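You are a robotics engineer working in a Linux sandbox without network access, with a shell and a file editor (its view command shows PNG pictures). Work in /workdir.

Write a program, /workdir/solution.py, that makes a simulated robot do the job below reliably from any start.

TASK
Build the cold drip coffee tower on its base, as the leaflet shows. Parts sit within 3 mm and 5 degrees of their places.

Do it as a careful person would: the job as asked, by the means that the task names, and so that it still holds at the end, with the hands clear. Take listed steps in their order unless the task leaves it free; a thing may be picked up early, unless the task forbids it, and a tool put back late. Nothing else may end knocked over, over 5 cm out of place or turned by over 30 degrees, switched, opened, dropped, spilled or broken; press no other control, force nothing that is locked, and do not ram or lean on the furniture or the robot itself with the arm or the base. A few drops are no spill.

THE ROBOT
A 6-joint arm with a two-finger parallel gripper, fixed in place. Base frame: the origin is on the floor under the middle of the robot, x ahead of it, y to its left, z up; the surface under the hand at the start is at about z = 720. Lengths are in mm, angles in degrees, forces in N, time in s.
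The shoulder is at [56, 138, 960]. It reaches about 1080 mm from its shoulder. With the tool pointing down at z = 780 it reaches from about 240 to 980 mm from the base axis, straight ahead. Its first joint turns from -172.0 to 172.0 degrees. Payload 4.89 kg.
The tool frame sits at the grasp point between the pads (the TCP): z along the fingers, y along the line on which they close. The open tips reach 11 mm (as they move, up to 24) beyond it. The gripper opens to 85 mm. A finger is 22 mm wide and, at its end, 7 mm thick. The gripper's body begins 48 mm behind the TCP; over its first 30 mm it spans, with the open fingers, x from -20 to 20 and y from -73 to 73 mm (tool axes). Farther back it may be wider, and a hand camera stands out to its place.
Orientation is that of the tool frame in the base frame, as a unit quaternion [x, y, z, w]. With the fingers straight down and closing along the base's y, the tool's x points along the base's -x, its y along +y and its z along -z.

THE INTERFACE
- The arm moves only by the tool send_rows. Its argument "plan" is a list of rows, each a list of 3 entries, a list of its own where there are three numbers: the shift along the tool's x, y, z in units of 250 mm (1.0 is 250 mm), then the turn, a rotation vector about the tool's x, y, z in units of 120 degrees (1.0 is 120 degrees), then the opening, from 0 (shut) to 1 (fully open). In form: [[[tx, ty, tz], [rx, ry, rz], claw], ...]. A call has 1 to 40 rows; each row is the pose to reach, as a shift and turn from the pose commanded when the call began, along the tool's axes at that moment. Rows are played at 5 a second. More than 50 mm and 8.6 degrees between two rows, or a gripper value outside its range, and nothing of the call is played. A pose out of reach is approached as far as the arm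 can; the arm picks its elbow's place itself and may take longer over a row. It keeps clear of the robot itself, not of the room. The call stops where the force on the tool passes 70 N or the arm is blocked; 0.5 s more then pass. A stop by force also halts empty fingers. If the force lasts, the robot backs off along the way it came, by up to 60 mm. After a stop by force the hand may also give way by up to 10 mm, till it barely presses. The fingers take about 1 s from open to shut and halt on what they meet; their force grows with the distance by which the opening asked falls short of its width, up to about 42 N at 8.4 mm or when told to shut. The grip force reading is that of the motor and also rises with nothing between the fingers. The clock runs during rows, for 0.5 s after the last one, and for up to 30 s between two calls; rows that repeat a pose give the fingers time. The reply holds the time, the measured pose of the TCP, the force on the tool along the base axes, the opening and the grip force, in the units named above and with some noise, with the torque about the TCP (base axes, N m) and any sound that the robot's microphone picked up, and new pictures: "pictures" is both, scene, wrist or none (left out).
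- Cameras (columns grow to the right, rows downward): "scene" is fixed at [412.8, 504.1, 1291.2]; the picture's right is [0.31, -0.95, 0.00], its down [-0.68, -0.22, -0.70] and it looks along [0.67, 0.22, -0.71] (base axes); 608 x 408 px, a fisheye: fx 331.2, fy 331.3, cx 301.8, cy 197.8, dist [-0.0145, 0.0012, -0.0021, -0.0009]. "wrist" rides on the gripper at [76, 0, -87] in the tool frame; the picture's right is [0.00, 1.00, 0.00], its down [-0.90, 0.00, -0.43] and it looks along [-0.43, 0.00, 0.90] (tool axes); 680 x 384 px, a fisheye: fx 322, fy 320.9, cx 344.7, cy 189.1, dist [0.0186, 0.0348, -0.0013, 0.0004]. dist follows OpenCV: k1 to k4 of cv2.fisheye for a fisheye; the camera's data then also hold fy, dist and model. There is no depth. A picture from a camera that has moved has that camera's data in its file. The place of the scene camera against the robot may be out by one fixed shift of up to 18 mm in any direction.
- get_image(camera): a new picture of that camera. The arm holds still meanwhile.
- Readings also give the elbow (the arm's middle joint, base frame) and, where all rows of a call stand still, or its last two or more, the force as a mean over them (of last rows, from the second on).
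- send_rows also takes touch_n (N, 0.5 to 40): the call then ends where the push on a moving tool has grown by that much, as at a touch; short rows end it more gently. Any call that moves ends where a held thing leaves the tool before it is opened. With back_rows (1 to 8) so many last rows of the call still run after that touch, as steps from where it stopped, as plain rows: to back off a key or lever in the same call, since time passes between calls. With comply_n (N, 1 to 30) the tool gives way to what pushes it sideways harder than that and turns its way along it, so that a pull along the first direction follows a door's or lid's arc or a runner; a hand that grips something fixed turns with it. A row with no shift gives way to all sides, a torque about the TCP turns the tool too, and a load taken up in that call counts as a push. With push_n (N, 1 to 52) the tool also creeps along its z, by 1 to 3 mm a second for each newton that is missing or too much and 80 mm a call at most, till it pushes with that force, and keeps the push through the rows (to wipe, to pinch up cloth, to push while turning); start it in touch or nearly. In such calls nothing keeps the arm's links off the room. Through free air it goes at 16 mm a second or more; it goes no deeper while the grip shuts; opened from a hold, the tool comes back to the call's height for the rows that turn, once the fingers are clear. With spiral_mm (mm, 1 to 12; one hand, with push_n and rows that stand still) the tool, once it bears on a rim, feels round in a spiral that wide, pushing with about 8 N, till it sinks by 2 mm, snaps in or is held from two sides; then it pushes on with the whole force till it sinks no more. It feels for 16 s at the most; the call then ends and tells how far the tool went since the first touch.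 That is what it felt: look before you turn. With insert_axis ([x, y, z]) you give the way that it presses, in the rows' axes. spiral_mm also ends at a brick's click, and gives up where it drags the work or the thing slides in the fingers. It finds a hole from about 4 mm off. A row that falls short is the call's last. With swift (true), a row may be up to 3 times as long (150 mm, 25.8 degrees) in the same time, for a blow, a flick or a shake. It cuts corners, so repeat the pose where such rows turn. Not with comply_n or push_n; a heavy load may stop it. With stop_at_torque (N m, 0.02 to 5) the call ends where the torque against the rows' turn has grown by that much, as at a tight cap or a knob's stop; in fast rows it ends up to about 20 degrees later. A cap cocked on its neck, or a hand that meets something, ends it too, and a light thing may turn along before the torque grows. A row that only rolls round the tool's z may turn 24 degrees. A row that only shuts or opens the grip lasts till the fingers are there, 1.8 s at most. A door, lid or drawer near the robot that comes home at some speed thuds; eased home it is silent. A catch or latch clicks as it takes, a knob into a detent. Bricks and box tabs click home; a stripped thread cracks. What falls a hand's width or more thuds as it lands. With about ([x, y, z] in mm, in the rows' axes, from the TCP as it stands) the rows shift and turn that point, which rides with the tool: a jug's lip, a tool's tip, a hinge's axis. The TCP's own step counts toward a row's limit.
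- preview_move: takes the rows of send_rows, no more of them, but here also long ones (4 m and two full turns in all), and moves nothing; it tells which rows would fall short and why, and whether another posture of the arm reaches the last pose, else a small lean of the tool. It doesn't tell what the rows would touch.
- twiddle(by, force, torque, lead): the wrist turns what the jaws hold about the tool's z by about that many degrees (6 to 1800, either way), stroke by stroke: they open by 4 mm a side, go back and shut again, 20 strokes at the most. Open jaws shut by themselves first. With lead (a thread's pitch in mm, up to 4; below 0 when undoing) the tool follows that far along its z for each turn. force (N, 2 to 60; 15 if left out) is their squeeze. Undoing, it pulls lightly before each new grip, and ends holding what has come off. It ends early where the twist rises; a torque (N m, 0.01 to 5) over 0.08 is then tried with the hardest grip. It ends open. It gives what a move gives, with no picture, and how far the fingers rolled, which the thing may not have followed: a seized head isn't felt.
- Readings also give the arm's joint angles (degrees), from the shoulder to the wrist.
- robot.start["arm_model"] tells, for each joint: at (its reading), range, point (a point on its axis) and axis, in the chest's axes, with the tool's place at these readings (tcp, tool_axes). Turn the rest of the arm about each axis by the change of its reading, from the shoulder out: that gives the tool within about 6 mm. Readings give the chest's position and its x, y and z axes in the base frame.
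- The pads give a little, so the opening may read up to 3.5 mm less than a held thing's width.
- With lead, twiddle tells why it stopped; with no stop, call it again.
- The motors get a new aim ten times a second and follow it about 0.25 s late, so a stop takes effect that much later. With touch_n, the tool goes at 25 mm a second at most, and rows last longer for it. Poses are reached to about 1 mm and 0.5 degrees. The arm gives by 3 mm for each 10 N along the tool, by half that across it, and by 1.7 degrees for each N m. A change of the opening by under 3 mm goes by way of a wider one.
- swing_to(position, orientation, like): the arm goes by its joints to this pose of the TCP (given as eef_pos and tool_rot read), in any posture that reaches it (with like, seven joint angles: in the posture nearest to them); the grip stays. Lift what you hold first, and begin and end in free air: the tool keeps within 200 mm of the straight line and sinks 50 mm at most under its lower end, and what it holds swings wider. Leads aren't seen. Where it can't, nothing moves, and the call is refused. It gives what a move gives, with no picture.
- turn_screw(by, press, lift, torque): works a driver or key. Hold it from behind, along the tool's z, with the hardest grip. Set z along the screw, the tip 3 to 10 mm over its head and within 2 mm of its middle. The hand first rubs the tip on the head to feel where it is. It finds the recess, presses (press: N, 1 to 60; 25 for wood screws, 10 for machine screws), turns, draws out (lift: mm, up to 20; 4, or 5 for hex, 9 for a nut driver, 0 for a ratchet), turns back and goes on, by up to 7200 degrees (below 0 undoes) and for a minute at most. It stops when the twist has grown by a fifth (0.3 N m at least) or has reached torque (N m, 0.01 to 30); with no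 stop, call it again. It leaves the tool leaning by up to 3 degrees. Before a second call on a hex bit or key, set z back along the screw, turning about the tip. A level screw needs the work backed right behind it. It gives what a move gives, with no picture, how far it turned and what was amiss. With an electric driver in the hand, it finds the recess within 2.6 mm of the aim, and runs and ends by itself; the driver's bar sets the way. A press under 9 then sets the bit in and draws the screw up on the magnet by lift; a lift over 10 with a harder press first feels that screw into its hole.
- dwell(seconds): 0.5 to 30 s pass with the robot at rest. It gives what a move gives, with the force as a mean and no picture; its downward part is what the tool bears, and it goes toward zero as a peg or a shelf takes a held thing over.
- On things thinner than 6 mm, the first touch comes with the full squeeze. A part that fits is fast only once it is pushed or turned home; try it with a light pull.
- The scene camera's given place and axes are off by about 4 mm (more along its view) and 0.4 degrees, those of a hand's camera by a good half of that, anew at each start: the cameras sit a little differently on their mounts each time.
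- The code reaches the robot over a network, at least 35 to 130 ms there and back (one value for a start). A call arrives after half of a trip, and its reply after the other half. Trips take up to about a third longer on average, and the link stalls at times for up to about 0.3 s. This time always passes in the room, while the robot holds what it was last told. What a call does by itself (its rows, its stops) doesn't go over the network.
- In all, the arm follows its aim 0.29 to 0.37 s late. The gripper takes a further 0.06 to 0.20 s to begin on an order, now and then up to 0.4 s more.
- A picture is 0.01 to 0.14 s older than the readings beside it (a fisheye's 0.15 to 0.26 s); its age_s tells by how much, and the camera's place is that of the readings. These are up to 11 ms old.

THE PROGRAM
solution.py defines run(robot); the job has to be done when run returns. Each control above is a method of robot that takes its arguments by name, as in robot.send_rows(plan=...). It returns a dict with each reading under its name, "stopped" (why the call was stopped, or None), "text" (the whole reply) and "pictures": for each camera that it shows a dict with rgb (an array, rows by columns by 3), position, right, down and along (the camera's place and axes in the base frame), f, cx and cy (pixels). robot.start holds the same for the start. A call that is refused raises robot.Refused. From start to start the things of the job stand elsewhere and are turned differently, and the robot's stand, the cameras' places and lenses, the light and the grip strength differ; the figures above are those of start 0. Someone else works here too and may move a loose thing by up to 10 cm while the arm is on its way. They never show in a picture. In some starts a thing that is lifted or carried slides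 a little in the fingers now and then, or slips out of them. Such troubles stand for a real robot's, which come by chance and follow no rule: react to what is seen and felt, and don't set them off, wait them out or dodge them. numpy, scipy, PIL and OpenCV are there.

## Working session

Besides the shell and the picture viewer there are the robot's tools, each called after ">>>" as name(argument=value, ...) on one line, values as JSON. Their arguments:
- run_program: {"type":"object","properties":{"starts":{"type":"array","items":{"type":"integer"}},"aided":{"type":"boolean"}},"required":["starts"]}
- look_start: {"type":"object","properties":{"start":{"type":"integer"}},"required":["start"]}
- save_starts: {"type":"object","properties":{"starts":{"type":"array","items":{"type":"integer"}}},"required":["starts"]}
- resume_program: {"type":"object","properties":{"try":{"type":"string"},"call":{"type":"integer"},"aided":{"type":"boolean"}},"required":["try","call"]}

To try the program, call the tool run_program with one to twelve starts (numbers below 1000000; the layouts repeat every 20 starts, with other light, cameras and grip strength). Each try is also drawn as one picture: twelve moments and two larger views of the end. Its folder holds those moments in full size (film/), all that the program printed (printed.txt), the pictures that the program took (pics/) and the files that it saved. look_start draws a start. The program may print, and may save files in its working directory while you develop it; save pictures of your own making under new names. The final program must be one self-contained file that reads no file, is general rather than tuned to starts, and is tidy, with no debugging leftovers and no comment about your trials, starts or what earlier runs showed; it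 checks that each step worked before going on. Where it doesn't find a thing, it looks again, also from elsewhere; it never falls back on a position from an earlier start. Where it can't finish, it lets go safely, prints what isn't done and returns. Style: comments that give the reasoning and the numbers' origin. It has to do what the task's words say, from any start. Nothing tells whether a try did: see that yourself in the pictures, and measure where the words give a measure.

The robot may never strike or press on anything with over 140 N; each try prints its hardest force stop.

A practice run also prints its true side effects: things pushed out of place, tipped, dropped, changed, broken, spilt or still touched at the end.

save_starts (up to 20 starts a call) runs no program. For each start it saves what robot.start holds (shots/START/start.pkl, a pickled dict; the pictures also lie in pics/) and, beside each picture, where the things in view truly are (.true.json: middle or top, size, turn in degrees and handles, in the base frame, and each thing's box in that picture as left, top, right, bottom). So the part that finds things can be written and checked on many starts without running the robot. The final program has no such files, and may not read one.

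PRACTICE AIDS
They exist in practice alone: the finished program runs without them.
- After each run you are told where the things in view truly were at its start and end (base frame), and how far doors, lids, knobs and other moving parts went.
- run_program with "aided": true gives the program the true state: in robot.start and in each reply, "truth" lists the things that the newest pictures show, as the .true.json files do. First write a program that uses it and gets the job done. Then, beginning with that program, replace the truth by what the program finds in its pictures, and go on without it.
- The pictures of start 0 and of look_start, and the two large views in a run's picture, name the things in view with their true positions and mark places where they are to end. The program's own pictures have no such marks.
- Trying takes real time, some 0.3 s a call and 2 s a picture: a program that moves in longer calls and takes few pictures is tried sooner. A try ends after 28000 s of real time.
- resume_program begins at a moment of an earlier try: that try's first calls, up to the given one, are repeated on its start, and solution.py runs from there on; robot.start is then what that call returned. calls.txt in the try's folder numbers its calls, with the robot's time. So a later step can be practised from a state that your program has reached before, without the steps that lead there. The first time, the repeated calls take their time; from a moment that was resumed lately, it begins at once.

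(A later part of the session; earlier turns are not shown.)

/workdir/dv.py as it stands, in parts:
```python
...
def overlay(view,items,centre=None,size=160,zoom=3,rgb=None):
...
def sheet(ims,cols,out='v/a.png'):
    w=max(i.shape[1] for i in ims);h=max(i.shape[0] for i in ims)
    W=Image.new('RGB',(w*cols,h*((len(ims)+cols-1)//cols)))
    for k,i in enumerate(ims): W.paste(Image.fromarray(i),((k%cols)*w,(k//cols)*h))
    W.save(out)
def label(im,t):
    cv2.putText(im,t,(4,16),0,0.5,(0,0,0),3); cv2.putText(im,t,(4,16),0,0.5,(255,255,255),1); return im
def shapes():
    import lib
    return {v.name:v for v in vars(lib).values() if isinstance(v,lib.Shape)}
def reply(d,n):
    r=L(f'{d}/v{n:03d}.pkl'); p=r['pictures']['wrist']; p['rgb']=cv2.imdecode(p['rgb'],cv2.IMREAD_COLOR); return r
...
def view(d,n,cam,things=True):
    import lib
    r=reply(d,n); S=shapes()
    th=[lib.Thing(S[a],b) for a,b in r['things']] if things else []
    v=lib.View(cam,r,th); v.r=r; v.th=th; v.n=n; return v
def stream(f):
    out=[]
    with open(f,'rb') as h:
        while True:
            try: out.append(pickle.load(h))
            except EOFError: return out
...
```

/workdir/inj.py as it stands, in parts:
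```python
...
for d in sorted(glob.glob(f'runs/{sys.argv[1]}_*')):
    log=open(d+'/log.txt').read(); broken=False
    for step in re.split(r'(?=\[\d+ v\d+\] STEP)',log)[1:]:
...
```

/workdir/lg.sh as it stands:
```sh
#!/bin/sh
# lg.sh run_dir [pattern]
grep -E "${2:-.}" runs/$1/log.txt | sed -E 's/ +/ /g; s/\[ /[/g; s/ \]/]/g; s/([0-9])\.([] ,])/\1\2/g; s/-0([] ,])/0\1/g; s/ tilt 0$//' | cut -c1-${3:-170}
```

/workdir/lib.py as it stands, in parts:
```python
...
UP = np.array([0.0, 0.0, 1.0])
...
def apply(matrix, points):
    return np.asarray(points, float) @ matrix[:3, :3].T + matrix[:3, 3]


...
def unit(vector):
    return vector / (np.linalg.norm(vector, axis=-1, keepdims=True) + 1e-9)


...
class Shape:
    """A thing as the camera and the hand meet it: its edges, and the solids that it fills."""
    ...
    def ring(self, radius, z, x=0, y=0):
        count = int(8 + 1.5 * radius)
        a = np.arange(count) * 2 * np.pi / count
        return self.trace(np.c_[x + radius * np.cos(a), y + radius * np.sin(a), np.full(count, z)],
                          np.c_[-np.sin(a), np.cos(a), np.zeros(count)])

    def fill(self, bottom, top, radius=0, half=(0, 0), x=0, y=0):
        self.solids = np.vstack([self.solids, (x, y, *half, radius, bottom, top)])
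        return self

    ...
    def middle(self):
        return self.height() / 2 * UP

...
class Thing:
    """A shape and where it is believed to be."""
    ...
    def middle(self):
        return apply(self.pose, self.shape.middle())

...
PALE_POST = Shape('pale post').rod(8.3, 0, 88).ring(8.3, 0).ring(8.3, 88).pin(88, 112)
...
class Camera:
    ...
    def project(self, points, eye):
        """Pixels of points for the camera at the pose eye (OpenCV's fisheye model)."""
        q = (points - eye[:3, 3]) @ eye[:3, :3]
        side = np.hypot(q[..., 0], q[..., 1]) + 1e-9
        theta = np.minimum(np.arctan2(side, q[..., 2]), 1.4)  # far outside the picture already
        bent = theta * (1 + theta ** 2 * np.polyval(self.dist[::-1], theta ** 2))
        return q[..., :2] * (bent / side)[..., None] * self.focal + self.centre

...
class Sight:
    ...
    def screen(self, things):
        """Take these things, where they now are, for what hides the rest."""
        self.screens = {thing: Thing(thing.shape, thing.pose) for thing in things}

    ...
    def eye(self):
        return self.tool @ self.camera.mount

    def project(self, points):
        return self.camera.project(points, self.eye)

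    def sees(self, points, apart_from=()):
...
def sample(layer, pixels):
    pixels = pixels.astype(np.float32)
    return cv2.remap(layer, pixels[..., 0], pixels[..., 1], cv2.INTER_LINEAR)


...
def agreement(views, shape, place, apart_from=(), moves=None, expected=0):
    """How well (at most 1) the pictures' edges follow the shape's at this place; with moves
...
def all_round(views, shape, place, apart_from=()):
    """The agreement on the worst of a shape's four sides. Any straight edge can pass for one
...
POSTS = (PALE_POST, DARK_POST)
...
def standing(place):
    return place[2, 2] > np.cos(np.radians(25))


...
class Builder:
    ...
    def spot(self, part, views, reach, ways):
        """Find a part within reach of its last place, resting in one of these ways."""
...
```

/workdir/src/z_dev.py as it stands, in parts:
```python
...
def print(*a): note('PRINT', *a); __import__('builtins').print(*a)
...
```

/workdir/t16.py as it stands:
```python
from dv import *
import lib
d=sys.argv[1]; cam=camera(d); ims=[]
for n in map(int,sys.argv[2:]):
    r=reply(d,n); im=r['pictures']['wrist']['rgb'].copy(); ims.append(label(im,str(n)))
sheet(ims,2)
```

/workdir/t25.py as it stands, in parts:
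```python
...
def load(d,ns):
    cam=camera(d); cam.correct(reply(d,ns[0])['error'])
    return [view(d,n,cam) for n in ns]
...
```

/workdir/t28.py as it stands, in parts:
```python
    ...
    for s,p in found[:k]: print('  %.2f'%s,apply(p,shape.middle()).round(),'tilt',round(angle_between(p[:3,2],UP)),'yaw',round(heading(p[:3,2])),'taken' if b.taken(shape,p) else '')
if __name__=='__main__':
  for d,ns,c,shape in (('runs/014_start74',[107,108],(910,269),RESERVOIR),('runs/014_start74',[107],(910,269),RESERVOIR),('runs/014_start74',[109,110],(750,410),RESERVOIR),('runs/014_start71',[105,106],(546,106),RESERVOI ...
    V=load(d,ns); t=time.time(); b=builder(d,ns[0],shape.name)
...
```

View /workdir/v/a.png

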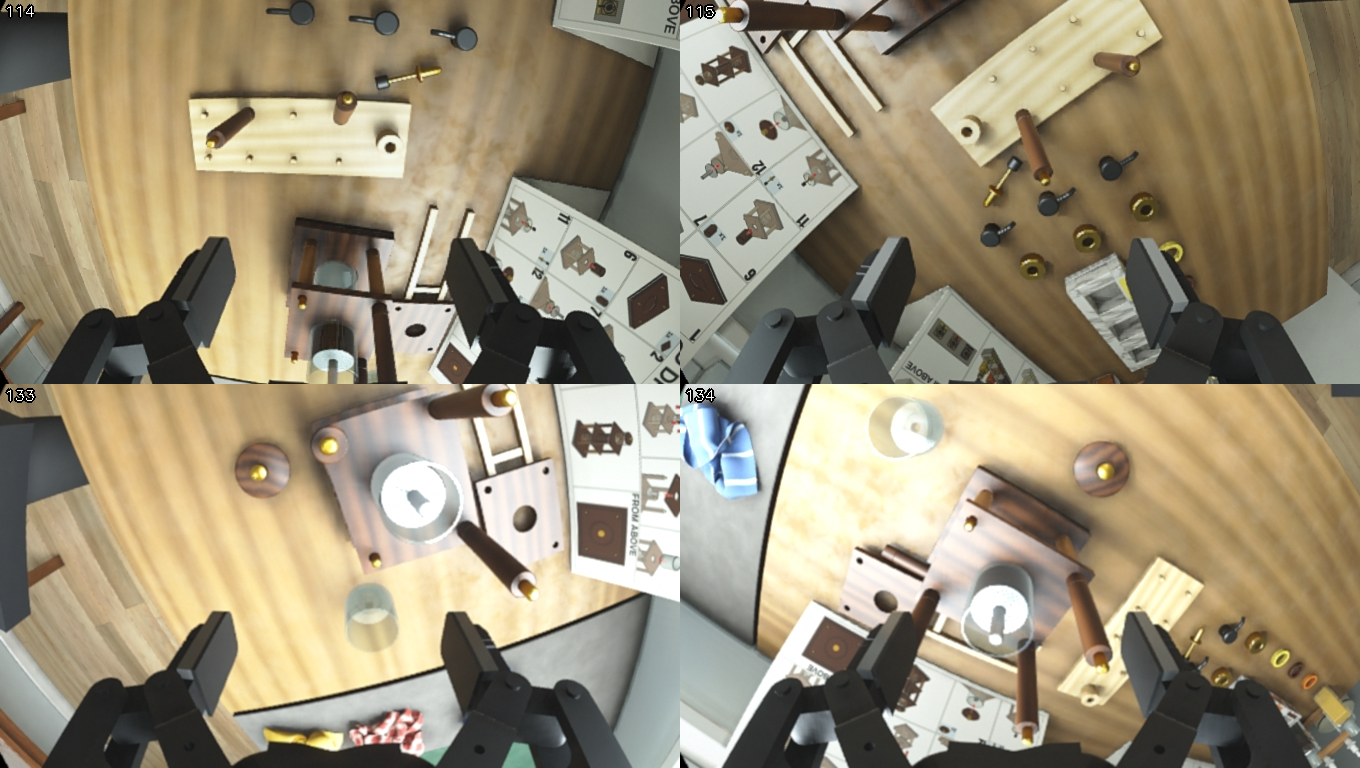

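```bash
cd /workdir && cat > t33.py <<'E'
from t28 import *
def colour(V,place,zs,apart=(),rad=0):
    out=[]
    for v in V:
        P=apply(place,np.outer(zs,UP)); ok=v.sees(P,apart)
        if ok.any(): out.append(sample(v.image,v.project(P[ok])[None])[0])
    return np.vstack(out) if out else np.ones((1,3))
def chroma(c): return np.log((c[...,[0,2]]+5)/(c[...,1:2]+5))
if __name__=='__main__':
  for d in sorted(glob.glob('runs/01[346]_*'))[::2]:
    V=load(d,[14,15,16]) ; V=load(d,[15,16])+load(d,[14])
    r=reply(d,19); S=shapes(); posts=[Thing(S[a],p) for a,p in r['things'] if 'post' in a]
    for v in V: v.screen([])
    line=d[-7:]
    for shape in POSTS:
        c=np.median(np.vstack([colour(V,t.pose,np.arange(25,80,5)) for t in posts if t.shape is shape]),0); line+=f' | {shape.name[:4]} {c.round()} {chroma(c)}'
    c=np.median(np.vstack([colour(V,t.pose,np.arange(92,108,4)) for t in posts if t.shape is PALE_POST]),0); line+=f' | pin {c.round()} {chroma(c)}'
    c=np.median(V[0].image[V[0].free>0],0); line+=f' | all {c.round()} {chroma(c)}'
    print(line.replace('. ',' '))
E
python3 t33.py; ./lg.sh 016_start79 'v(3[89]|4[0-9])\]' 150 | grep -v PRINT | head -12; python3 t16.py runs/016_start79 39 40 41 42
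```

```text
start60 | pale [107  77  49.] [ 0.31 -0.42] | dark [72 55 40.] [ 0.26 -0.27] | pin [135  84  28.] [ 0.45 -1  ] | all [148 127 103.] [ 0.15 -0.2 ]
start62 | pale [107  83  59.] [ 0.24 -0.32] | dark [72 58 45.] [ 0.19 -0.24] | pin [140  94  34.] [ 0.38 -0.93] | all [149 137 112.] [ 0.09 -0.19]
start64 | pale [107  84  58.] [ 0.23 -0.34] | dark [74 63 50.] [ 0.15 -0.21] | pin [126  85  31.] [ 0.38 -0.9 ] | all [142 134 112.] [ 0.06 -0.17]
start66 | pale [114  89  56.] [ 0.24 -0.44] | dark [71 53 40.] [ 0.27 -0.26] | pin [129  84  27.] [ 0.42 -1.01] | all [151 140 116.] [ 0.07 -0.18]
start68 | pale [90 72 52.] [ 0.21 -0.3 ] | dark [63 51 42.] [ 0.2  -0.18] | pin [114  79  30.] [ 0.35 -0.89] | all [115 109  88.] [ 0.05 -0.2 ]
start70 | pale [105  82  53.] [ 0.23 -0.41] | dark [70 58 47.] [ 0.17 -0.2 ] | pin [130  88  32.] [ 0.37 -0.91] | all [144 128 103.] [ 0.11 -0.21]
start72 | pale [122  95  64.] [ 0.23 -0.38] | dark [95 69 53.] [ 0.3  -0.24] | pin [138  92  31.] [ 0.39 -0.98] | all [172 167 149.] [ 0.03 -0.11]
start74 | pale [126  98  62.] [ 0.24 -0.43] | dark [81 63 47.] [ 0.23 -0.27] | pin [142  95  30.] [ 0.39 -1.04] | all [175 161 137.] [ 0.08 -0.16]
start76 | pale [135 100  62.] [ 0.28 -0.45] | dark [75 58 41.] [ 0.24 -0.32] | pin [141  95  29.] [ 0.38 -1.08] | all [150 137 106.] [ 0.09 -0.25]
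start78 | pale [123  95  59.] [ 0.25 -0.44] | dark [85 68 50.] [ 0.21 -0.28] | pin [149  99  33.] [ 0.39 -1.01] | all [166 155 131.] [ 0.07 -0.16]
start80 | pale [112  96  61.] [ 0.15 -0.42] | dark [72 59 44.] [ 0.19 -0.27] | pin [138  97  31.] [ 0.33 -1.04] | all [140 131 114.] [ 0.06 -0.14]
[141 v38] fit pale post 1 0.73 moved [-0.2 0 0] [0 0.1 0] ERR [0 0.5 0]
[141 v38] fit pale post 2 0.76 moved [-0.2 0 0] [0 0.1 0] ERR [-0.1 0.5 0]
[144 v38] grip 16.70 23.00 miss [0.1 0.1 0.8] F [-0.2, -0.9, 0.2]
[145 v38] put 17.55 [15 0]
[148 v38] INJECT pale post [558.8 350.9 922.6] 31.10
[148 v38] SETBACK pale post it slipped out of the fingers
[155 v40] guesses None [(0.44, [487.0, 445.0, 738.0]), (0.43, [487.0, 446.0, 735.0]), (0.37, [506.0, 542.0, 786.0])] TRUE [488.0, 445.0, 739.0] tilt 9
[161 v42] spot pale post 0.54 [517.9 398.2 737.2] tilt 89.72 ERR [-0.4 0.3 -1.6] tilt 90
[161 v42] take pale post [517.9 398.2 737.2] yaw,pitch [122.8 -20] open 33 room 3.01
[164 v43] spot pale post 0.40 [517.1 399.1 737.2] tilt 89.98 ERR [-1.1 1.3 -1.8] tilt 90
[166 v44] fit pale post 1 0.60 moved [-0.1 0.5 0] [0.4 0.3 0] ERR [-1.3 1.7 -1.4] tilt 90
[166 v44] fit pale post 2 0.60 moved [0.1 -0.2 0] [0 0 0.1] ERR [-1.2 1.5 -1.4] tilt 90
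```

View /workdir/v/a.png

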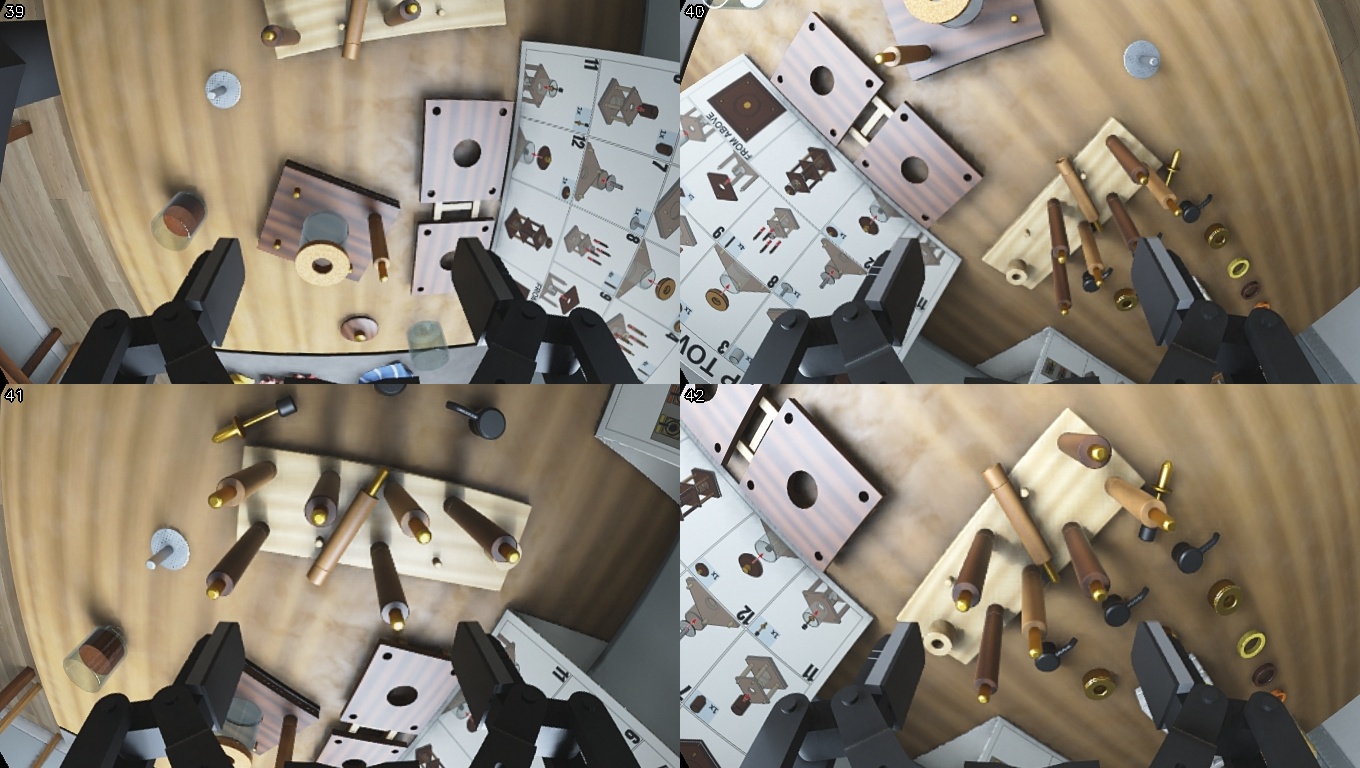

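```bash
cd /workdir && cat > t34.py <<'E'
from t28 import *
ims=[]
for d,n in (('runs/016_start81',111),('runs/016_start81',114),('runs/016_start79',42),('runs/016_start78',134),('runs/016_start76',135),('runs/016_start76',114)):
    v=load(d,[n])[0]; im=v.image; y=(im[...,1]-im[...,2])/(im[...,1]+10)
    o=np.clip(im,0,255).astype(np.uint8)//2
    o[y>0.35]=(0,0,255); o[y>0.42]=(0,255,0); o[y>0.5]=(255,0,0)
    ims.append(label(o,d[-2:]+' '+str(n)))
sheet(ims,2)
E
python3 t34.py
```

```text
(no output)
```

View /workdir/v/a.png

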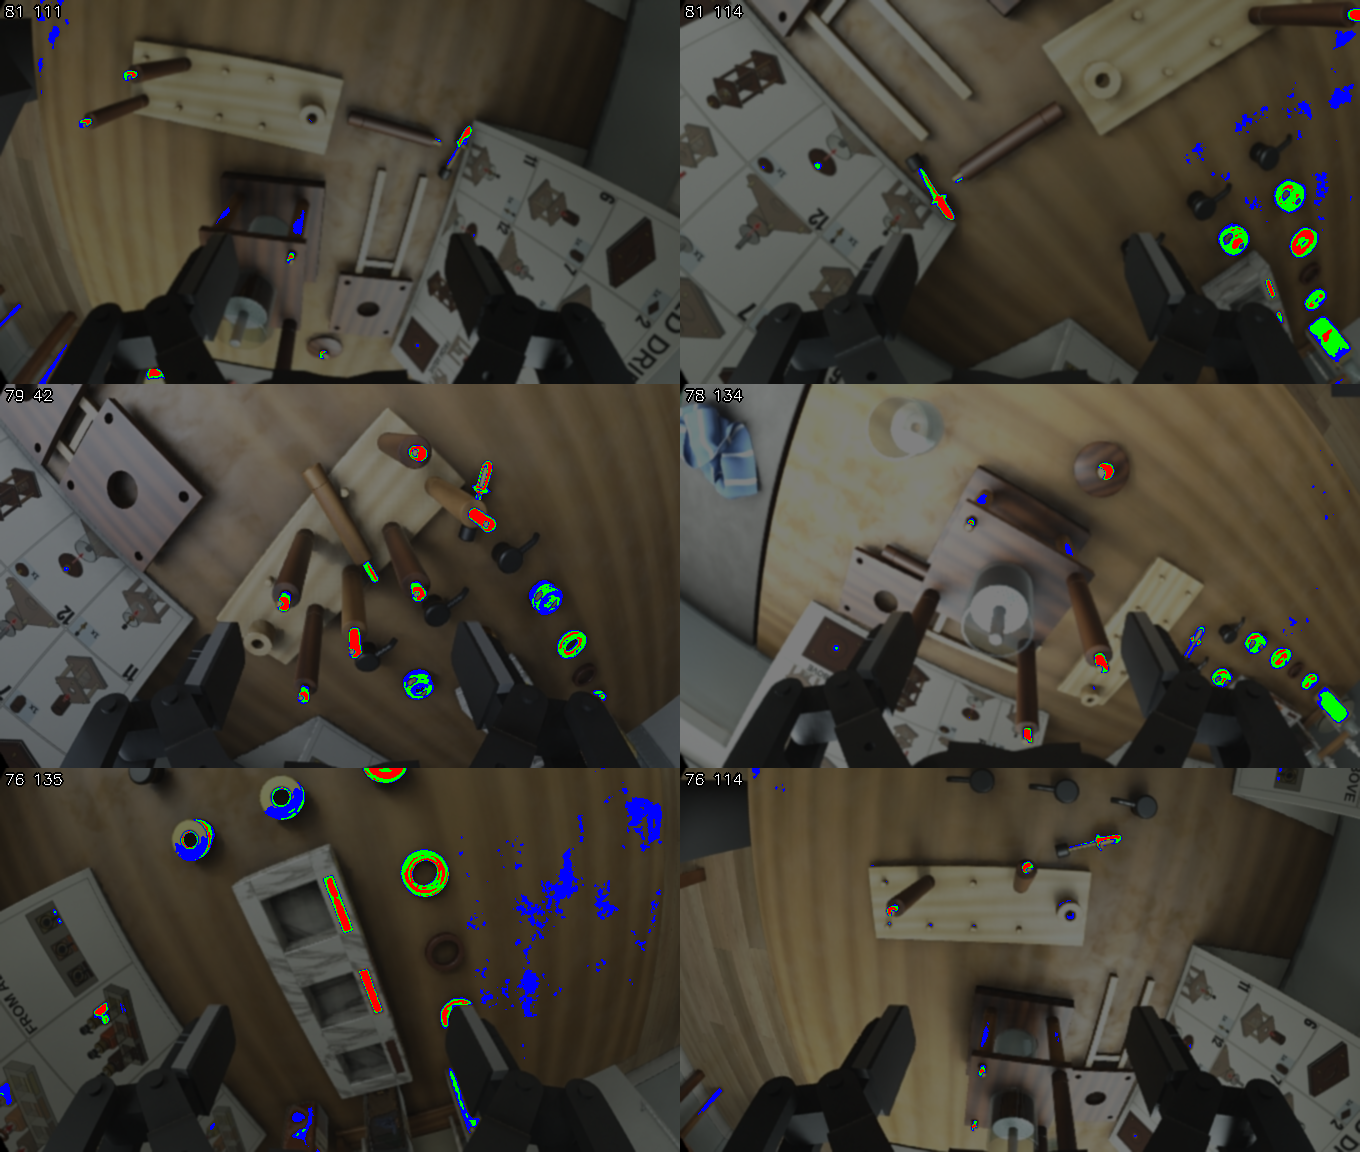

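```bash
cd /workdir && ./lg.sh 016_start77 'v(2[0-9]|[3-6][0-9]|7[0-5])\]' 150 | grep -v PRINT | grep -vE "follow" | head -70; cat > t35.py <<'E'
from t28 import *
ims=[]
for d,ns,c in (('runs/016_start77',(21,22,23,24),(685,-47,749)),('runs/016_start80',(21,22,23,24),(581,481,748))):
    for v in load(d,ns):
        ims.append(label(overlay(v,[],centre=v.project(np.array(c,float)),size=150,zoom=2.3) if 0 else cv2.warpAffine(v.r['pictures']['wrist']['rgb'],np.array([[2.3,0,172-2.3*v.project(np.array(c,float))[0]],[0,2.3,172-2.3*v.project(np.array(c,float))[1]]]),(344,344),flags=cv2.INTER_CUBIC),d[-2:]+' '+str(v.n)))
sheet(ims,4)
E
python3 t35.py
```

```text
[69 v20] fit catch glass 1 0.68 moved [0.2 0.1 0] [0 0 0] ERR [-0.2 -0.4 0]
[69 v20] fit catch glass 2 0.68 moved [-0.1 0 0] [0 0 0] ERR [-0.3 -0.4 0]
[72 v20] grip 56.40 22.90 miss [-1.6 -0.1 0.9] F [0.2, 0.6, 0.4]
[73 v20] put 54.00 [15 0]
[76 v20] INJECT catch glass [743.3 63.1 877] 70.80
[76 v20] SETBACK catch glass it slipped out of the fingers
[83 v22] guesses None [(0.61, [685.0, -47.0, 749.0]), (0.41, [684.0, -48.0, 748.0]), (0.21, [694.0, -42.0, 753.0])] TRUE [685.0, -47.0, 749.0] tilt 90
[89 v24] spot catch glass 0.53 [699.4 -17.1 748.5] tilt 89.85 ERR [0.2 0.1 -0.4] tilt 90
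[89 v24] take catch glass [699.4 -17.1 748.5] yaw,pitch [-115.4 45] open 72.60 room 43.27
[93 v25] spot catch glass 0.72 [671.1 -76.7 748.5] tilt 90.44 ERR [0.3 0.1 -0.8] tilt 90
[93 v25] take catch glass [671.1 -76.7 748.5] yaw,pitch [64.6 45] open 72.60 room 41.86
[97 v26] spot catch glass 0.65 [699.6 -16.6 748.3] tilt 90.28 ERR [0.4 0.6 -0.8] tilt 90
[97 v26] take catch glass [699.6 -16.6 748.3] yaw,pitch [-115.5 45] open 72.60 room 42.25
[101 v27] spot catch glass 0.57 [671.1 -76.9 748.5] tilt 90.48 ERR [0.2 -0.1 -0.7] tilt 90
[101 v27] take catch glass [671.1 -76.9 748.5] yaw,pitch [64.6 45] open 72.60 room 41.77
[105 v28] spot catch glass 0.66 [699.7 -16.5 748.8] tilt 90.73 ERR [0.5 0.7 -0.6] tilt 90
[105 v28] take catch glass [699.7 -16.5 748.8] yaw,pitch [-115.4 45] open 72.60 room 41.16
[109 v29] spot catch glass 0.70 [671 -77 748.9] tilt 90.79 ERR [0.2 -0.2 -0.6] tilt 90
[109 v29] SETBACK catch glass it is not seen clearly
[116 v31] guesses None [(0.54, [685.0, -47.0, 749.0]), (0.52, [685.0, -47.0, 748.0]), (0.32, [786.0, 113.0, 753.0])] TRUE [685.0, -47.0, 749.0] tilt 9
[122 v33] spot catch glass 0.53 [699.4 -17.1 748.5] tilt 89.70 ERR [0.3 0.1 -0.3] tilt 90
[122 v33] take catch glass [699.4 -17.1 748.5] yaw,pitch [-115.3 45] open 72.60 room 43.63
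[126 v34] spot catch glass 0.71 [671 -77 748.5] tilt 90.55 ERR [0.1 -0.1 -0.8] tilt 90
[126 v34] take catch glass [671 -77 748.5] yaw,pitch [64.6 45] open 72.60 room 41.61
[130 v35] spot catch glass 0.63 [699.6 -16.4 749] tilt 90.96 ERR [0.4 0.8 -0.6] tilt 90
[130 v35] take catch glass [699.6 -16.4 749] yaw,pitch [-115.5 45] open 72.60 room 40.63
[134 v36] spot catch glass 0.71 [671 -76.9 748.7] tilt 90.68 ERR [0.2 -0.1 -0.7] tilt 90
[134 v36] take catch glass [671 -76.9 748.7] yaw,pitch [64.6 45] open 72.60 room 41.29
[138 v37] spot catch glass 0.66 [699.7 -16.3 748.7] tilt 90.73 ERR [0.4 0.9 -0.7] tilt 90
[138 v37] take catch glass [699.7 -16.3 748.7] yaw,pitch [-115.6 45] open 72.60 room 41.17
[142 v38] spot catch glass 0.72 [670.8 -77.1 748.7] tilt 90.70 ERR [0.1 -0.3 -0.7] tilt 90
[142 v38] SETBACK catch glass it is not seen clearly
[149 v40] guesses None [(0.53, [685.0, -47.0, 749.0]), (0.52, [685.0, -47.0, 748.0]), (0.3, [786.0, 113.0, 753.0])] TRUE [685.0, -47.0, 749.0] tilt 90
[155 v42] spot catch glass 0.53 [699.4 -17 748.5] tilt 89.87 ERR [0.3 0.1 -0.4] tilt 90
[155 v42] take catch glass [699.4 -17 748.5] yaw,pitch [-115.4 45] open 72.60 room 43.22
[159 v43] spot catch glass 0.72 [671 -76.8 748.5] tilt 90.15 ERR [0.2 -0.1 -0.6] tilt 90
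[159 v43] take catch glass [671 -76.8 748.5] yaw,pitch [64.5 45] open 72.60 room 42.56
[163 v44] spot catch glass 0.65 [699.6 -16.5 748.8] tilt 90.39 ERR [0.4 0.7 -0.4] tilt 90
[163 v44] take catch glass [699.6 -16.5 748.8] yaw,pitch [-115.5 45] open 72.60 room 41.99
[167 v45] spot catch glass 0.71 [670.8 -77.2 749.1] tilt 90.65 ERR [0 -0.4 -0.3] tilt 90
[167 v45] take catch glass [670.8 -77.2 749.1] yaw,pitch [64.6 45] open 72.60 room 41.37
[171 v46] spot catch glass 0.67 [699.6 -16.5 749] tilt 90.56 ERR [0.4 0.8 -0.3] tilt 90
[171 v46] take catch glass [699.6 -16.5 749] yaw,pitch [-115.6 45] open 72.60 room 41.58
[175 v47] spot catch glass 0.71 [670.9 -76.8 749.2] tilt 90.72 ERR [0.1 -0.1 -0.3] tilt 90
[175 v47] SETBACK catch glass it is not seen clearly
[182 v49] guesses None [(0.54, [686.0, -47.0, 749.0]), (0.52, [686.0, -47.0, 748.0]), (0.3, [786.0, 113.0, 753.0])] TRUE [685.0, -47.0, 749.0] tilt 90
[188 v51] spot catch glass 0.51 [699.2 -17.1 748.5] tilt 89.93 ERR [0.2 0.1 -0.5] tilt 90
[188 v51] take catch glass [699.2 -17.1 748.5] yaw,pitch [-115.2 45] open 72.60 room 43.07
[192 v52] spot catch glass 0.71 [671 -77.1 748.5] tilt 90.25 ERR [0.1 -0.2 -0.6] tilt 90
[192 v52] take catch glass [671 -77.1 748.5] yaw,pitch [64.6 45] open 72.60 room 42.33
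[196 v53] spot catch glass 0.54 [670.8 -76.5 750.3] tilt 91.83 ERR [0.1 0.2 0.3] tilt 90
[198 v54] fit catch glass 1 0.67 moved [0 -0.3 -0.1] [0.1 0 0.4] ERR [-0.1 0.1 0.2] tilt 90
[198 v54] fit catch glass 2 0.70 moved [0 0.1 0] [0 0 -0.1] ERR [0 0.2 0.2] tilt 90
[201 v54] grip 56.80 22.50 miss [0.8 -1.4 0.6] F [-0.2, 0.1, 0.8]
[202 v54] put 43.30 [-15 -45.2]
[205 v55] hold 0.50 [0 0.4 0.1 0.3 0.1 0] w 56.80 ERR [-0.7 0.7 0.6] tilt 179
[207 v55] down 3 [0 0] short 0.92 at [-0.7 0.7] F [-0.4, -0.4, 0.6] True
[210 v55] take catch glass [653.8 -25.2 720] yaw,pitch [-15 0] open 72.60 room 54.03
[213 v56] spot catch glass 0.57 [653 -25.3 720] tilt 0.00 ERR [-1 -0.3 0] tilt 180
[215 v57] fit catch glass 1 0.46 moved [0 0 0] [0 0 0] ERR [-1 -0.2 0] tilt 180
[215 v57] fit catch glass 2 0.52 moved [0 0 0] [0 0 0] ERR [-1 -0.3 0] tilt 180
[218 v57] grip 56.70 22.70 miss [0 0.6 1.9] F [0.0, 0.4, -0.1]
[219 v57] put 54.95 [15 0]
[222 v58] hold 0.35 [-0.1 0.2 0.3 0 -0.1 0] w 56.70 ERR [-0.4 0 0.1] tilt 180
[222 v58] fit base 1 0.72 moved [0.2 0 0] [0 0 0.2] ERR [0.4 -0.3 0.5]
[225 v59] hold 0.43 [-0.6 0.1 -0.8 -0.1 3.3 0] w 56.70 ERR [-1.1 0 0.5] tilt 180
[227 v59] down 3 [0 0] short 7.03 at [0.9 -1.5] F [0.0, 0.0, 0.4] True
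[228 v59] down 8 [0 0] short 6.73 at [0.5 -1.5] F [-0.7, 0.3, -0.8] True
[231 v59] down 3 [0 0.4] short 6.33 at [-0.9 0.1] F [0.8, 0.1, -0.3] True
[232 v59] down 8 [0 0.4] short 6.13 at [-1 0.2] F [-0.6, -0.6, 1.1] True
```

View /workdir/v/a.png

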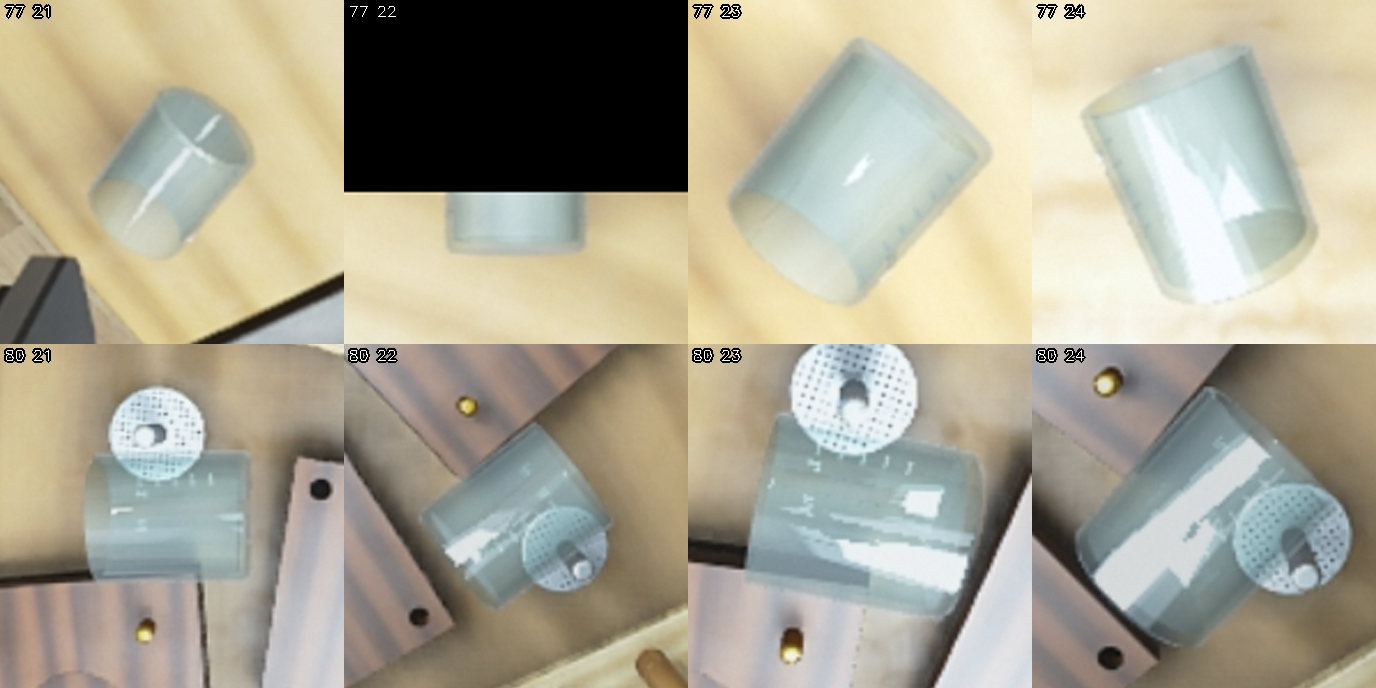

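```bash
cd /workdir && cat > t36.py <<'E'
from t28 import *
def ends(v,place):
    disc=np.array([(x,y,0) for x in range(-18,19,6) for y in range(-18,19,6) if x*x+y*y<=400],float)
    out=[]
    for z in (0,66):
        P=apply(place,disc+z*UP); ok=v.sees(P)
        op=abs(unit(v.eye[:3,3]-P.mean(0))@place[:3,2])
        if ok.sum()<8: out.append((np.nan,op)); continue
        c=sample(v.image,v.project(P[ok])[None])[0]
        out.append((np.percentile(np.log((c[:,2]+5)/(c[:,0]+5)),30),op))
    P=apply(place,disc[:,[0,2,1]]+33*UP); ok=v.sees(P)
    c=sample(v.image,v.project(P[ok])[None])[0] if ok.any() else np.ones((1,3))*np.nan
    return out,np.percentile(np.log((c[:,2]+5)/(c[:,0]+5)),30)
for d,ns in (('runs/016_start77',list(range(21,34))+[52,53,54]),('runs/016_start80',list(range(21,25))+list(range(25,60,3)))):
    F=[f for f in stream(d+'/fits.pkl') if f[1]=='catch glass' and f[3]=='spot' and f[0]>=24]
    place=F[0][2]; print(d,place[:3,3].round(),place[:3,2].round(2))
    for v in load(d,ns):
        (a,b),m=ends(v,place); print(v.n,'foot %.2f (open %.2f) top %.2f (open %.2f) body %.2f'%(*a,*b,m), 'diff %.2f'%(a[0]-b[0]))
E
python3 t36.py; ./lg.sh 016_start80 'v(2[0-9]|3[0-9])\]' 150 | grep -v PRINT | head -20
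```

```text
runs/016_start77 [699. -17. 748.] [-0.43 -0.9   0.  ]
21 foot 0.01 (open 0.42) top -0.09 (open 0.56) body 0.04 diff 0.10
22 foot -0.10 (open 0.06) top nan (open 0.26) body 0.08 diff nan
23 foot -0.04 (open 0.10) top -0.08 (open 0.36) body 0.06 diff 0.05
24 foot 0.00 (open 0.41) top -0.01 (open 0.16) body 0.07 diff 0.01
25 foot -0.00 (open 0.28) top -0.07 (open 0.01) body 0.08 diff 0.07
26 foot -0.19 (open 0.01) top -0.06 (open 0.28) body 0.08 diff -0.13
27 foot -0.00 (open 0.27) top -0.06 (open 0.01) body 0.08 diff 0.06
28 foot -0.17 (open 0.01) top -0.06 (open 0.27) body 0.08 diff -0.12
29 foot 0.01 (open 0.27) top -0.05 (open 0.01) body 0.08 diff 0.06
30 foot -0.08 (open 0.09) top -0.07 (open 0.29) body 0.06 diff -0.01
31 foot 0.01 (open 0.32) top -0.03 (open 0.13) body 0.08 diff 0.04
32 foot -0.04 (open 0.10) top -0.09 (open 0.36) body 0.06 diff 0.04
33 foot -0.00 (open 0.41) top -0.01 (open 0.16) body 0.07 diff 0.01
52 foot 0.00 (open 0.28) top -0.02 (open 0.00) body 0.08 diff 0.02
53 foot -0.16 (open 0.01) top -0.06 (open 0.27) body 0.07 diff -0.10
54 foot -0.16 (open 0.00) top -0.07 (open 0.37) body 0.08 diff -0.10
runs/016_start80 [602. 507. 748.] [-0.63 -0.78 -0.01]
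21 foot -0.08 (open 0.03) top -0.02 (open 0.23) body 0.12 diff -0.05
22 foot -0.03 (open 0.10) top -0.02 (open 0.10) body 0.14 diff -0.01
23 foot 0.03 (open 0.19) top 0.01 (open 0.08) body 0.13 diff 0.01
24 foot 0.03 (open 0.34) top 0.00 (open 0.08) body 0.03 diff 0.02
25 foot 0.01 (open 0.11) top -0.01 (open 0.09) body 0.12 diff 0.02
28 foot 0.03 (open 0.35) top 0.01 (open 0.09) body 0.03 diff 0.01
31 foot 0.11 (open 0.76) top 0.03 (open 0.71) body 0.07 diff 0.08
34 foot 0.02 (open 0.12) top -0.03 (open 0.05) body 0.12 diff 0.06
37 foot nan (open 0.52) top nan (open 0.44) body nan diff nan
40 foot nan (open 0.44) top nan (open 0.32) body nan diff nan
43 foot nan (open 0.51) top nan (open 0.43) body nan diff nan
46 foot nan (open 0.66) top nan (open 0.58) body nan diff nan
49 foot 0.07 (open 0.45) top 0.11 (open 0.36) body 0.02 diff -0.03
52 foot nan (open 0.22) top nan (open 0.08) body nan diff nan
55 foot nan (open 0.88) top nan (open 0.86) body nan diff nan
58 foot nan (open 0.73) top nan (open 0.67) body nan diff nan
[65 v20] fit catch glass 1 0.70 moved [0.1 0.4 0] [0 0 0] ERR [0.2 0.6 0]
[65 v20] fit catch glass 2 0.72 moved [0 -0.1 0] [0 0 0] ERR [0.2 0.4 0]
[68 v20] grip 56.30 29.30 miss [0.6 0.1 0.3] F [-0.9, 0.0, 0.4]
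[69 v20] put 72.20 [15 0]
[72 v20] INJECT catch glass [633.9 495.5 856.6] 71.00
[72 v20] SETBACK catch glass it slipped out of the fingers
[79 v22] guesses None [(0.48, [581.0, 482.0, 748.0]), (0.48, [581.0, 482.0, 748.0]), (0.32, [495.0, 297.0, 753.0])] TRUE [581.0, 481.0, 748.0] tilt 90
[85 v24] spot catch glass 0.36 [601.8 507.2 748.5] tilt 90.40 ERR [0.2 0.5 0.3] tilt 90
[85 v24] SETBACK catch glass the hand has no room to take it there
[92 v26] guesses None [(0.43, [581.0, 482.0, 748.0]), (0.41, [581.0, 481.0, 749.0]), (0.41, [690.0, 302.0, 753.0])] TRUE [581.0, 481.0, 748.0] tilt 90
[98 v28] spot catch glass 0.33 [601.8 507.3 748.5] tilt 90.33 ERR [0.3 0.4 0.3] tilt 90
[104 v30] spot catch glass 0.15 [694.2 235.7 748.5] tilt 88.94 ERR [135.2 -220.7 1.1] tilt 90
[125 v37] guesses 0 [(0.3, [717.0, -130.0, 753.0]), (0.29, [787.0, 35.0, 753.0]), (0.27, [571.0, 491.0, 748.0])] TRUE [581.0, 481.0, 748.0] tilt 90 ya
[131 v39] spot catch glass 0.22 [728.6 -119.4 748.5] tilt 90.20 ERR [130.9 -572 0.4] tilt 90
```

```bash
cd /workdir && cat > t37.py <<'E'
from t28 import *
def ringshape(r,z):
    s=Shape('x',clear=True).ring(r,z).fill(-500,-499,0.1); return s
for d,ns in (('runs/016_start77',list(range(21,34))+[52,53,54]),('runs/016_start80',list(range(21,29))+[31,34,49,50,51])):
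    F=[f for f in stream(d+'/fits.pkl') if f[1]=='catch glass' and f[3]=='spot' and f[0]>=24]
    place=F[0][2]; V=load(d,ns); print(d)
    for v in V:
        v.screen([t for t in v.th if not t.shape.clear])
        print(v.n,' '.join('%5.2f'%agreement([v],ringshape(r,z),place) for r,z in ((25.6,3),(25.6,5.3),(25.6,7),(25.6,59),(25.6,60.7),(25.6,63))),'|',' '.join('%5.2f'%agreement([v],ringshape(r,z),place) for r,z in ((25.9,0),(25.9,66),(28.3,0.3),(28.3,65.7))))
E
python3 t37.py
```

```text
runs/016_start77
21  0.37  0.32  0.15 -0.13 -0.12 -0.08 |  0.56  0.24  0.49  0.30
22  0.27  0.19 -0.11  0.00  0.00  0.00 |  0.52  0.00  0.42  0.00
23  0.08  0.19 -0.07 -0.11 -0.12 -0.13 |  0.46  0.38  0.40  0.40
24 -0.03  0.27  0.01 -0.03 -0.03 -0.08 |  0.07  0.44  0.19  0.42
25 -0.10  0.19 -0.11 -0.31 -0.32 -0.31 |  0.11  0.74  0.18  0.62
26  0.13  0.27 -0.24 -0.12 -0.13 -0.13 |  0.65  0.44  0.51  0.39
27 -0.12  0.24 -0.09 -0.33 -0.33 -0.33 |  0.11  0.74  0.13  0.60
28  0.11  0.27 -0.26 -0.12 -0.14 -0.15 |  0.64  0.43  0.50  0.39
29 -0.14  0.18 -0.10 -0.30 -0.30 -0.30 |  0.14  0.71  0.19  0.54
30  0.21  0.16 -0.04 -0.14 -0.15 -0.19 |  0.45  0.32  0.42  0.33
31 -0.09  0.20 -0.01 -0.07 -0.03 -0.06 |  0.03  0.42  0.12  0.38
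32  0.09  0.22 -0.07 -0.10 -0.12 -0.13 |  0.46  0.40  0.40  0.40
33 -0.01  0.27  0.03 -0.03 -0.03 -0.08 |  0.09  0.44  0.15  0.44
52 -0.16  0.23 -0.09 -0.30 -0.31 -0.30 |  0.14  0.73  0.16  0.55
53  0.07  0.19 -0.28 -0.11 -0.13 -0.13 |  0.55  0.42  0.42  0.38
54  0.13  0.23 -0.06 -0.08 -0.09 -0.08 |  0.65  0.31  0.49  0.35
runs/016_start80
21  0.30  0.02 -0.08 -0.13 -0.18 -0.17 |  0.46  0.36  0.34  0.29
22  0.11  0.05 -0.19 -0.15  0.01 -0.02 |  0.32  0.33  0.28  0.34
23 -0.05  0.11 -0.13 -0.24 -0.21 -0.10 |  0.26  0.27  0.18  0.22
24  0.00  0.09 -0.07 -0.15 -0.02 -0.08 |  0.16  0.47  0.21  0.44
25  0.08  0.05 -0.19 -0.29 -0.24 -0.11 |  0.31  0.25  0.25  0.16
26 -0.01  0.12 -0.06 -0.35 -0.34  0.07 |  0.16  0.66  0.12  0.63
27 -0.05  0.07 -0.14 -0.24 -0.23 -0.08 |  0.26  0.27  0.21  0.19
28 -0.02  0.12 -0.05 -0.08 -0.02 -0.04 |  0.12  0.45  0.18  0.43
31  0.21  0.17  0.15  0.14  0.23  0.27 |  0.24  0.29  0.33  0.29
34  0.08 -0.01 -0.26 -0.30 -0.29 -0.10 |  0.23  0.40  0.18  0.27
49  0.09  0.15  0.07 -0.19 -0.17 -0.06 |  0.04  0.21  0.05  0.14
50  0.00  0.00  0.00  0.00  0.00  0.00 |  0.00  0.00  0.00  0.00
51  0.00  0.00  0.00  0.00  0.00  0.00 |  0.00  0.00  0.00  0.00
```

```bash
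cd /workdir && cat > t38.py <<'E'
from t28 import *
import re
for d in ['runs/014_start71','runs/014_start74','runs/014_start75']+sorted(glob.glob('runs/016_*')):
    S=shapes(); F=[f for f in stream(d+'/fits.pkl') if f[3]=='spot' and not standing(f[2]) and f[1]!='valve']
    log=open(d+'/log.txt').read(); O=None; seen=set()
    for n,name,place,_ in F:
        key=tuple((apply(place,S[name].middle())/15).round())
        prev=re.findall(rf'v{n-2}\] (guesses|spot)',log)
        if key in seen or not prev: continue
        seen.add(key)
        V=load(d,[n-1,n]); O=O or [view(d,k,V[0].camera,False) for k in range(1,8)]
        th=[Thing(S[a],p) for a,p in reply(d,19)['things']]
        for o in O: o.screen([t for t in th if not t.shape.clear])
        err=re.findall(rf'v{n}\] spot.*ERR (\[.*\])',log)
        e=np.linalg.norm(np.fromstring(err[0][1:-1],sep=' ')) if err else -1
        print(d[-2:],n,f'{name:14s} err {e:5.0f} agree %.2f round %5.2f old %5.2f'%(agreement(V,S[name],place),all_round(V,S[name],place),agreement(O,S[name],place)),apply(place,S[name].middle()).round())
E
python3 t38.py 2>&1 | grep -v Deprec
```

```text
76 124 dark post      err    67 agree 0.28 round  0.15 old  0.14 [506. 427. 741.]
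76 135 dark post      err   267 agree 0.47 round  0.22 old  0.24 [360. 664. 741.]
76 137 dark post      err   425 agree 0.37 round  0.17 old  0.18 [247. 778. 742.]
76 139 dark post      err   261 agree 0.21 round  0.14 old  0.11 [1000.  330.  750.]
76 148 dark post      err   278 agree 0.47 round  0.24 old  0.38 [405. 712. 742.]
76 153 dark post      err   277 agree 0.48 round  0.19 old  0.35 [406. 712. 743.]
76 171 dark post      err   267 agree 0.49 round  0.27 old  0.27 [359. 665. 743.]
77 24 catch glass    err     0 agree 0.58 round  0.48 old -0.02 [685. -47. 749.]
77 245 drip spreader  err     1 agree 0.65 round  0.45 old  0.05 [578. 278. 732.]
78 85 coffee chamber err     0 agree 0.51 round  0.45 old  0.03 [437. 191. 746.]
78 143 dark post      err   328 agree 0.22 round  0.08 old -0.03 [831. 568. 746.]
78 154 dark post      err   339 agree 0.35 round  0.22 old  0.18 [960.  -3. 746.]
78 156 dark post      err   510 agree 0.42 round  0.22 old  0.28 [254. 629. 741.]
78 165 dark post      err   510 agree 0.44 round  0.23 old  0.31 [299. 677. 744.]
79 42 pale post      err     2 agree 0.61 round  0.47 old -0.10 [488. 445. 737.]
80 24 catch glass    err     1 agree 0.50 round  0.19 old -0.01 [581. 481. 748.]
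80 30 catch glass    err   259 agree 0.21 round  0.09 old  0.13 [716. 260. 749.]
80 39 catch glass    err   587 agree 0.40 round  0.01 old  0.15 [712. -91. 748.]
80 43 catch glass    err   603 agree 0.27 round  0.21 old  0.02 [855. -56. 749.]
80 54 catch glass    err   358 agree 0.40 round  0.09 old  0.17 [324. 730. 748.]
80 56 catch glass    err   636 agree 0.29 round  0.15 old -0.05 [ 332. -105.  747.]
80 67 catch glass    err   433 agree 0.52 round  0.22 old  0.12 [282. 795. 747.]
80 72 catch glass    err   428 agree 0.41 round  0.29 old  0.15 [273. 778. 748.]
81 114 dark post      err     5 agree 0.50 round  0.09 old -0.01 [519. 483. 732.]
81 132 dark post      err   328 agree 0.48 round  0.28 old  0.38 [182. 632. 736.]
81 139 dark post      err   353 agree 0.43 round  0.22 old  0.29 [229. 677. 744.]
81 150 dark post      err     5 agree 0.51 round  0.09 old -0.08 [520. 485. 727.]
```

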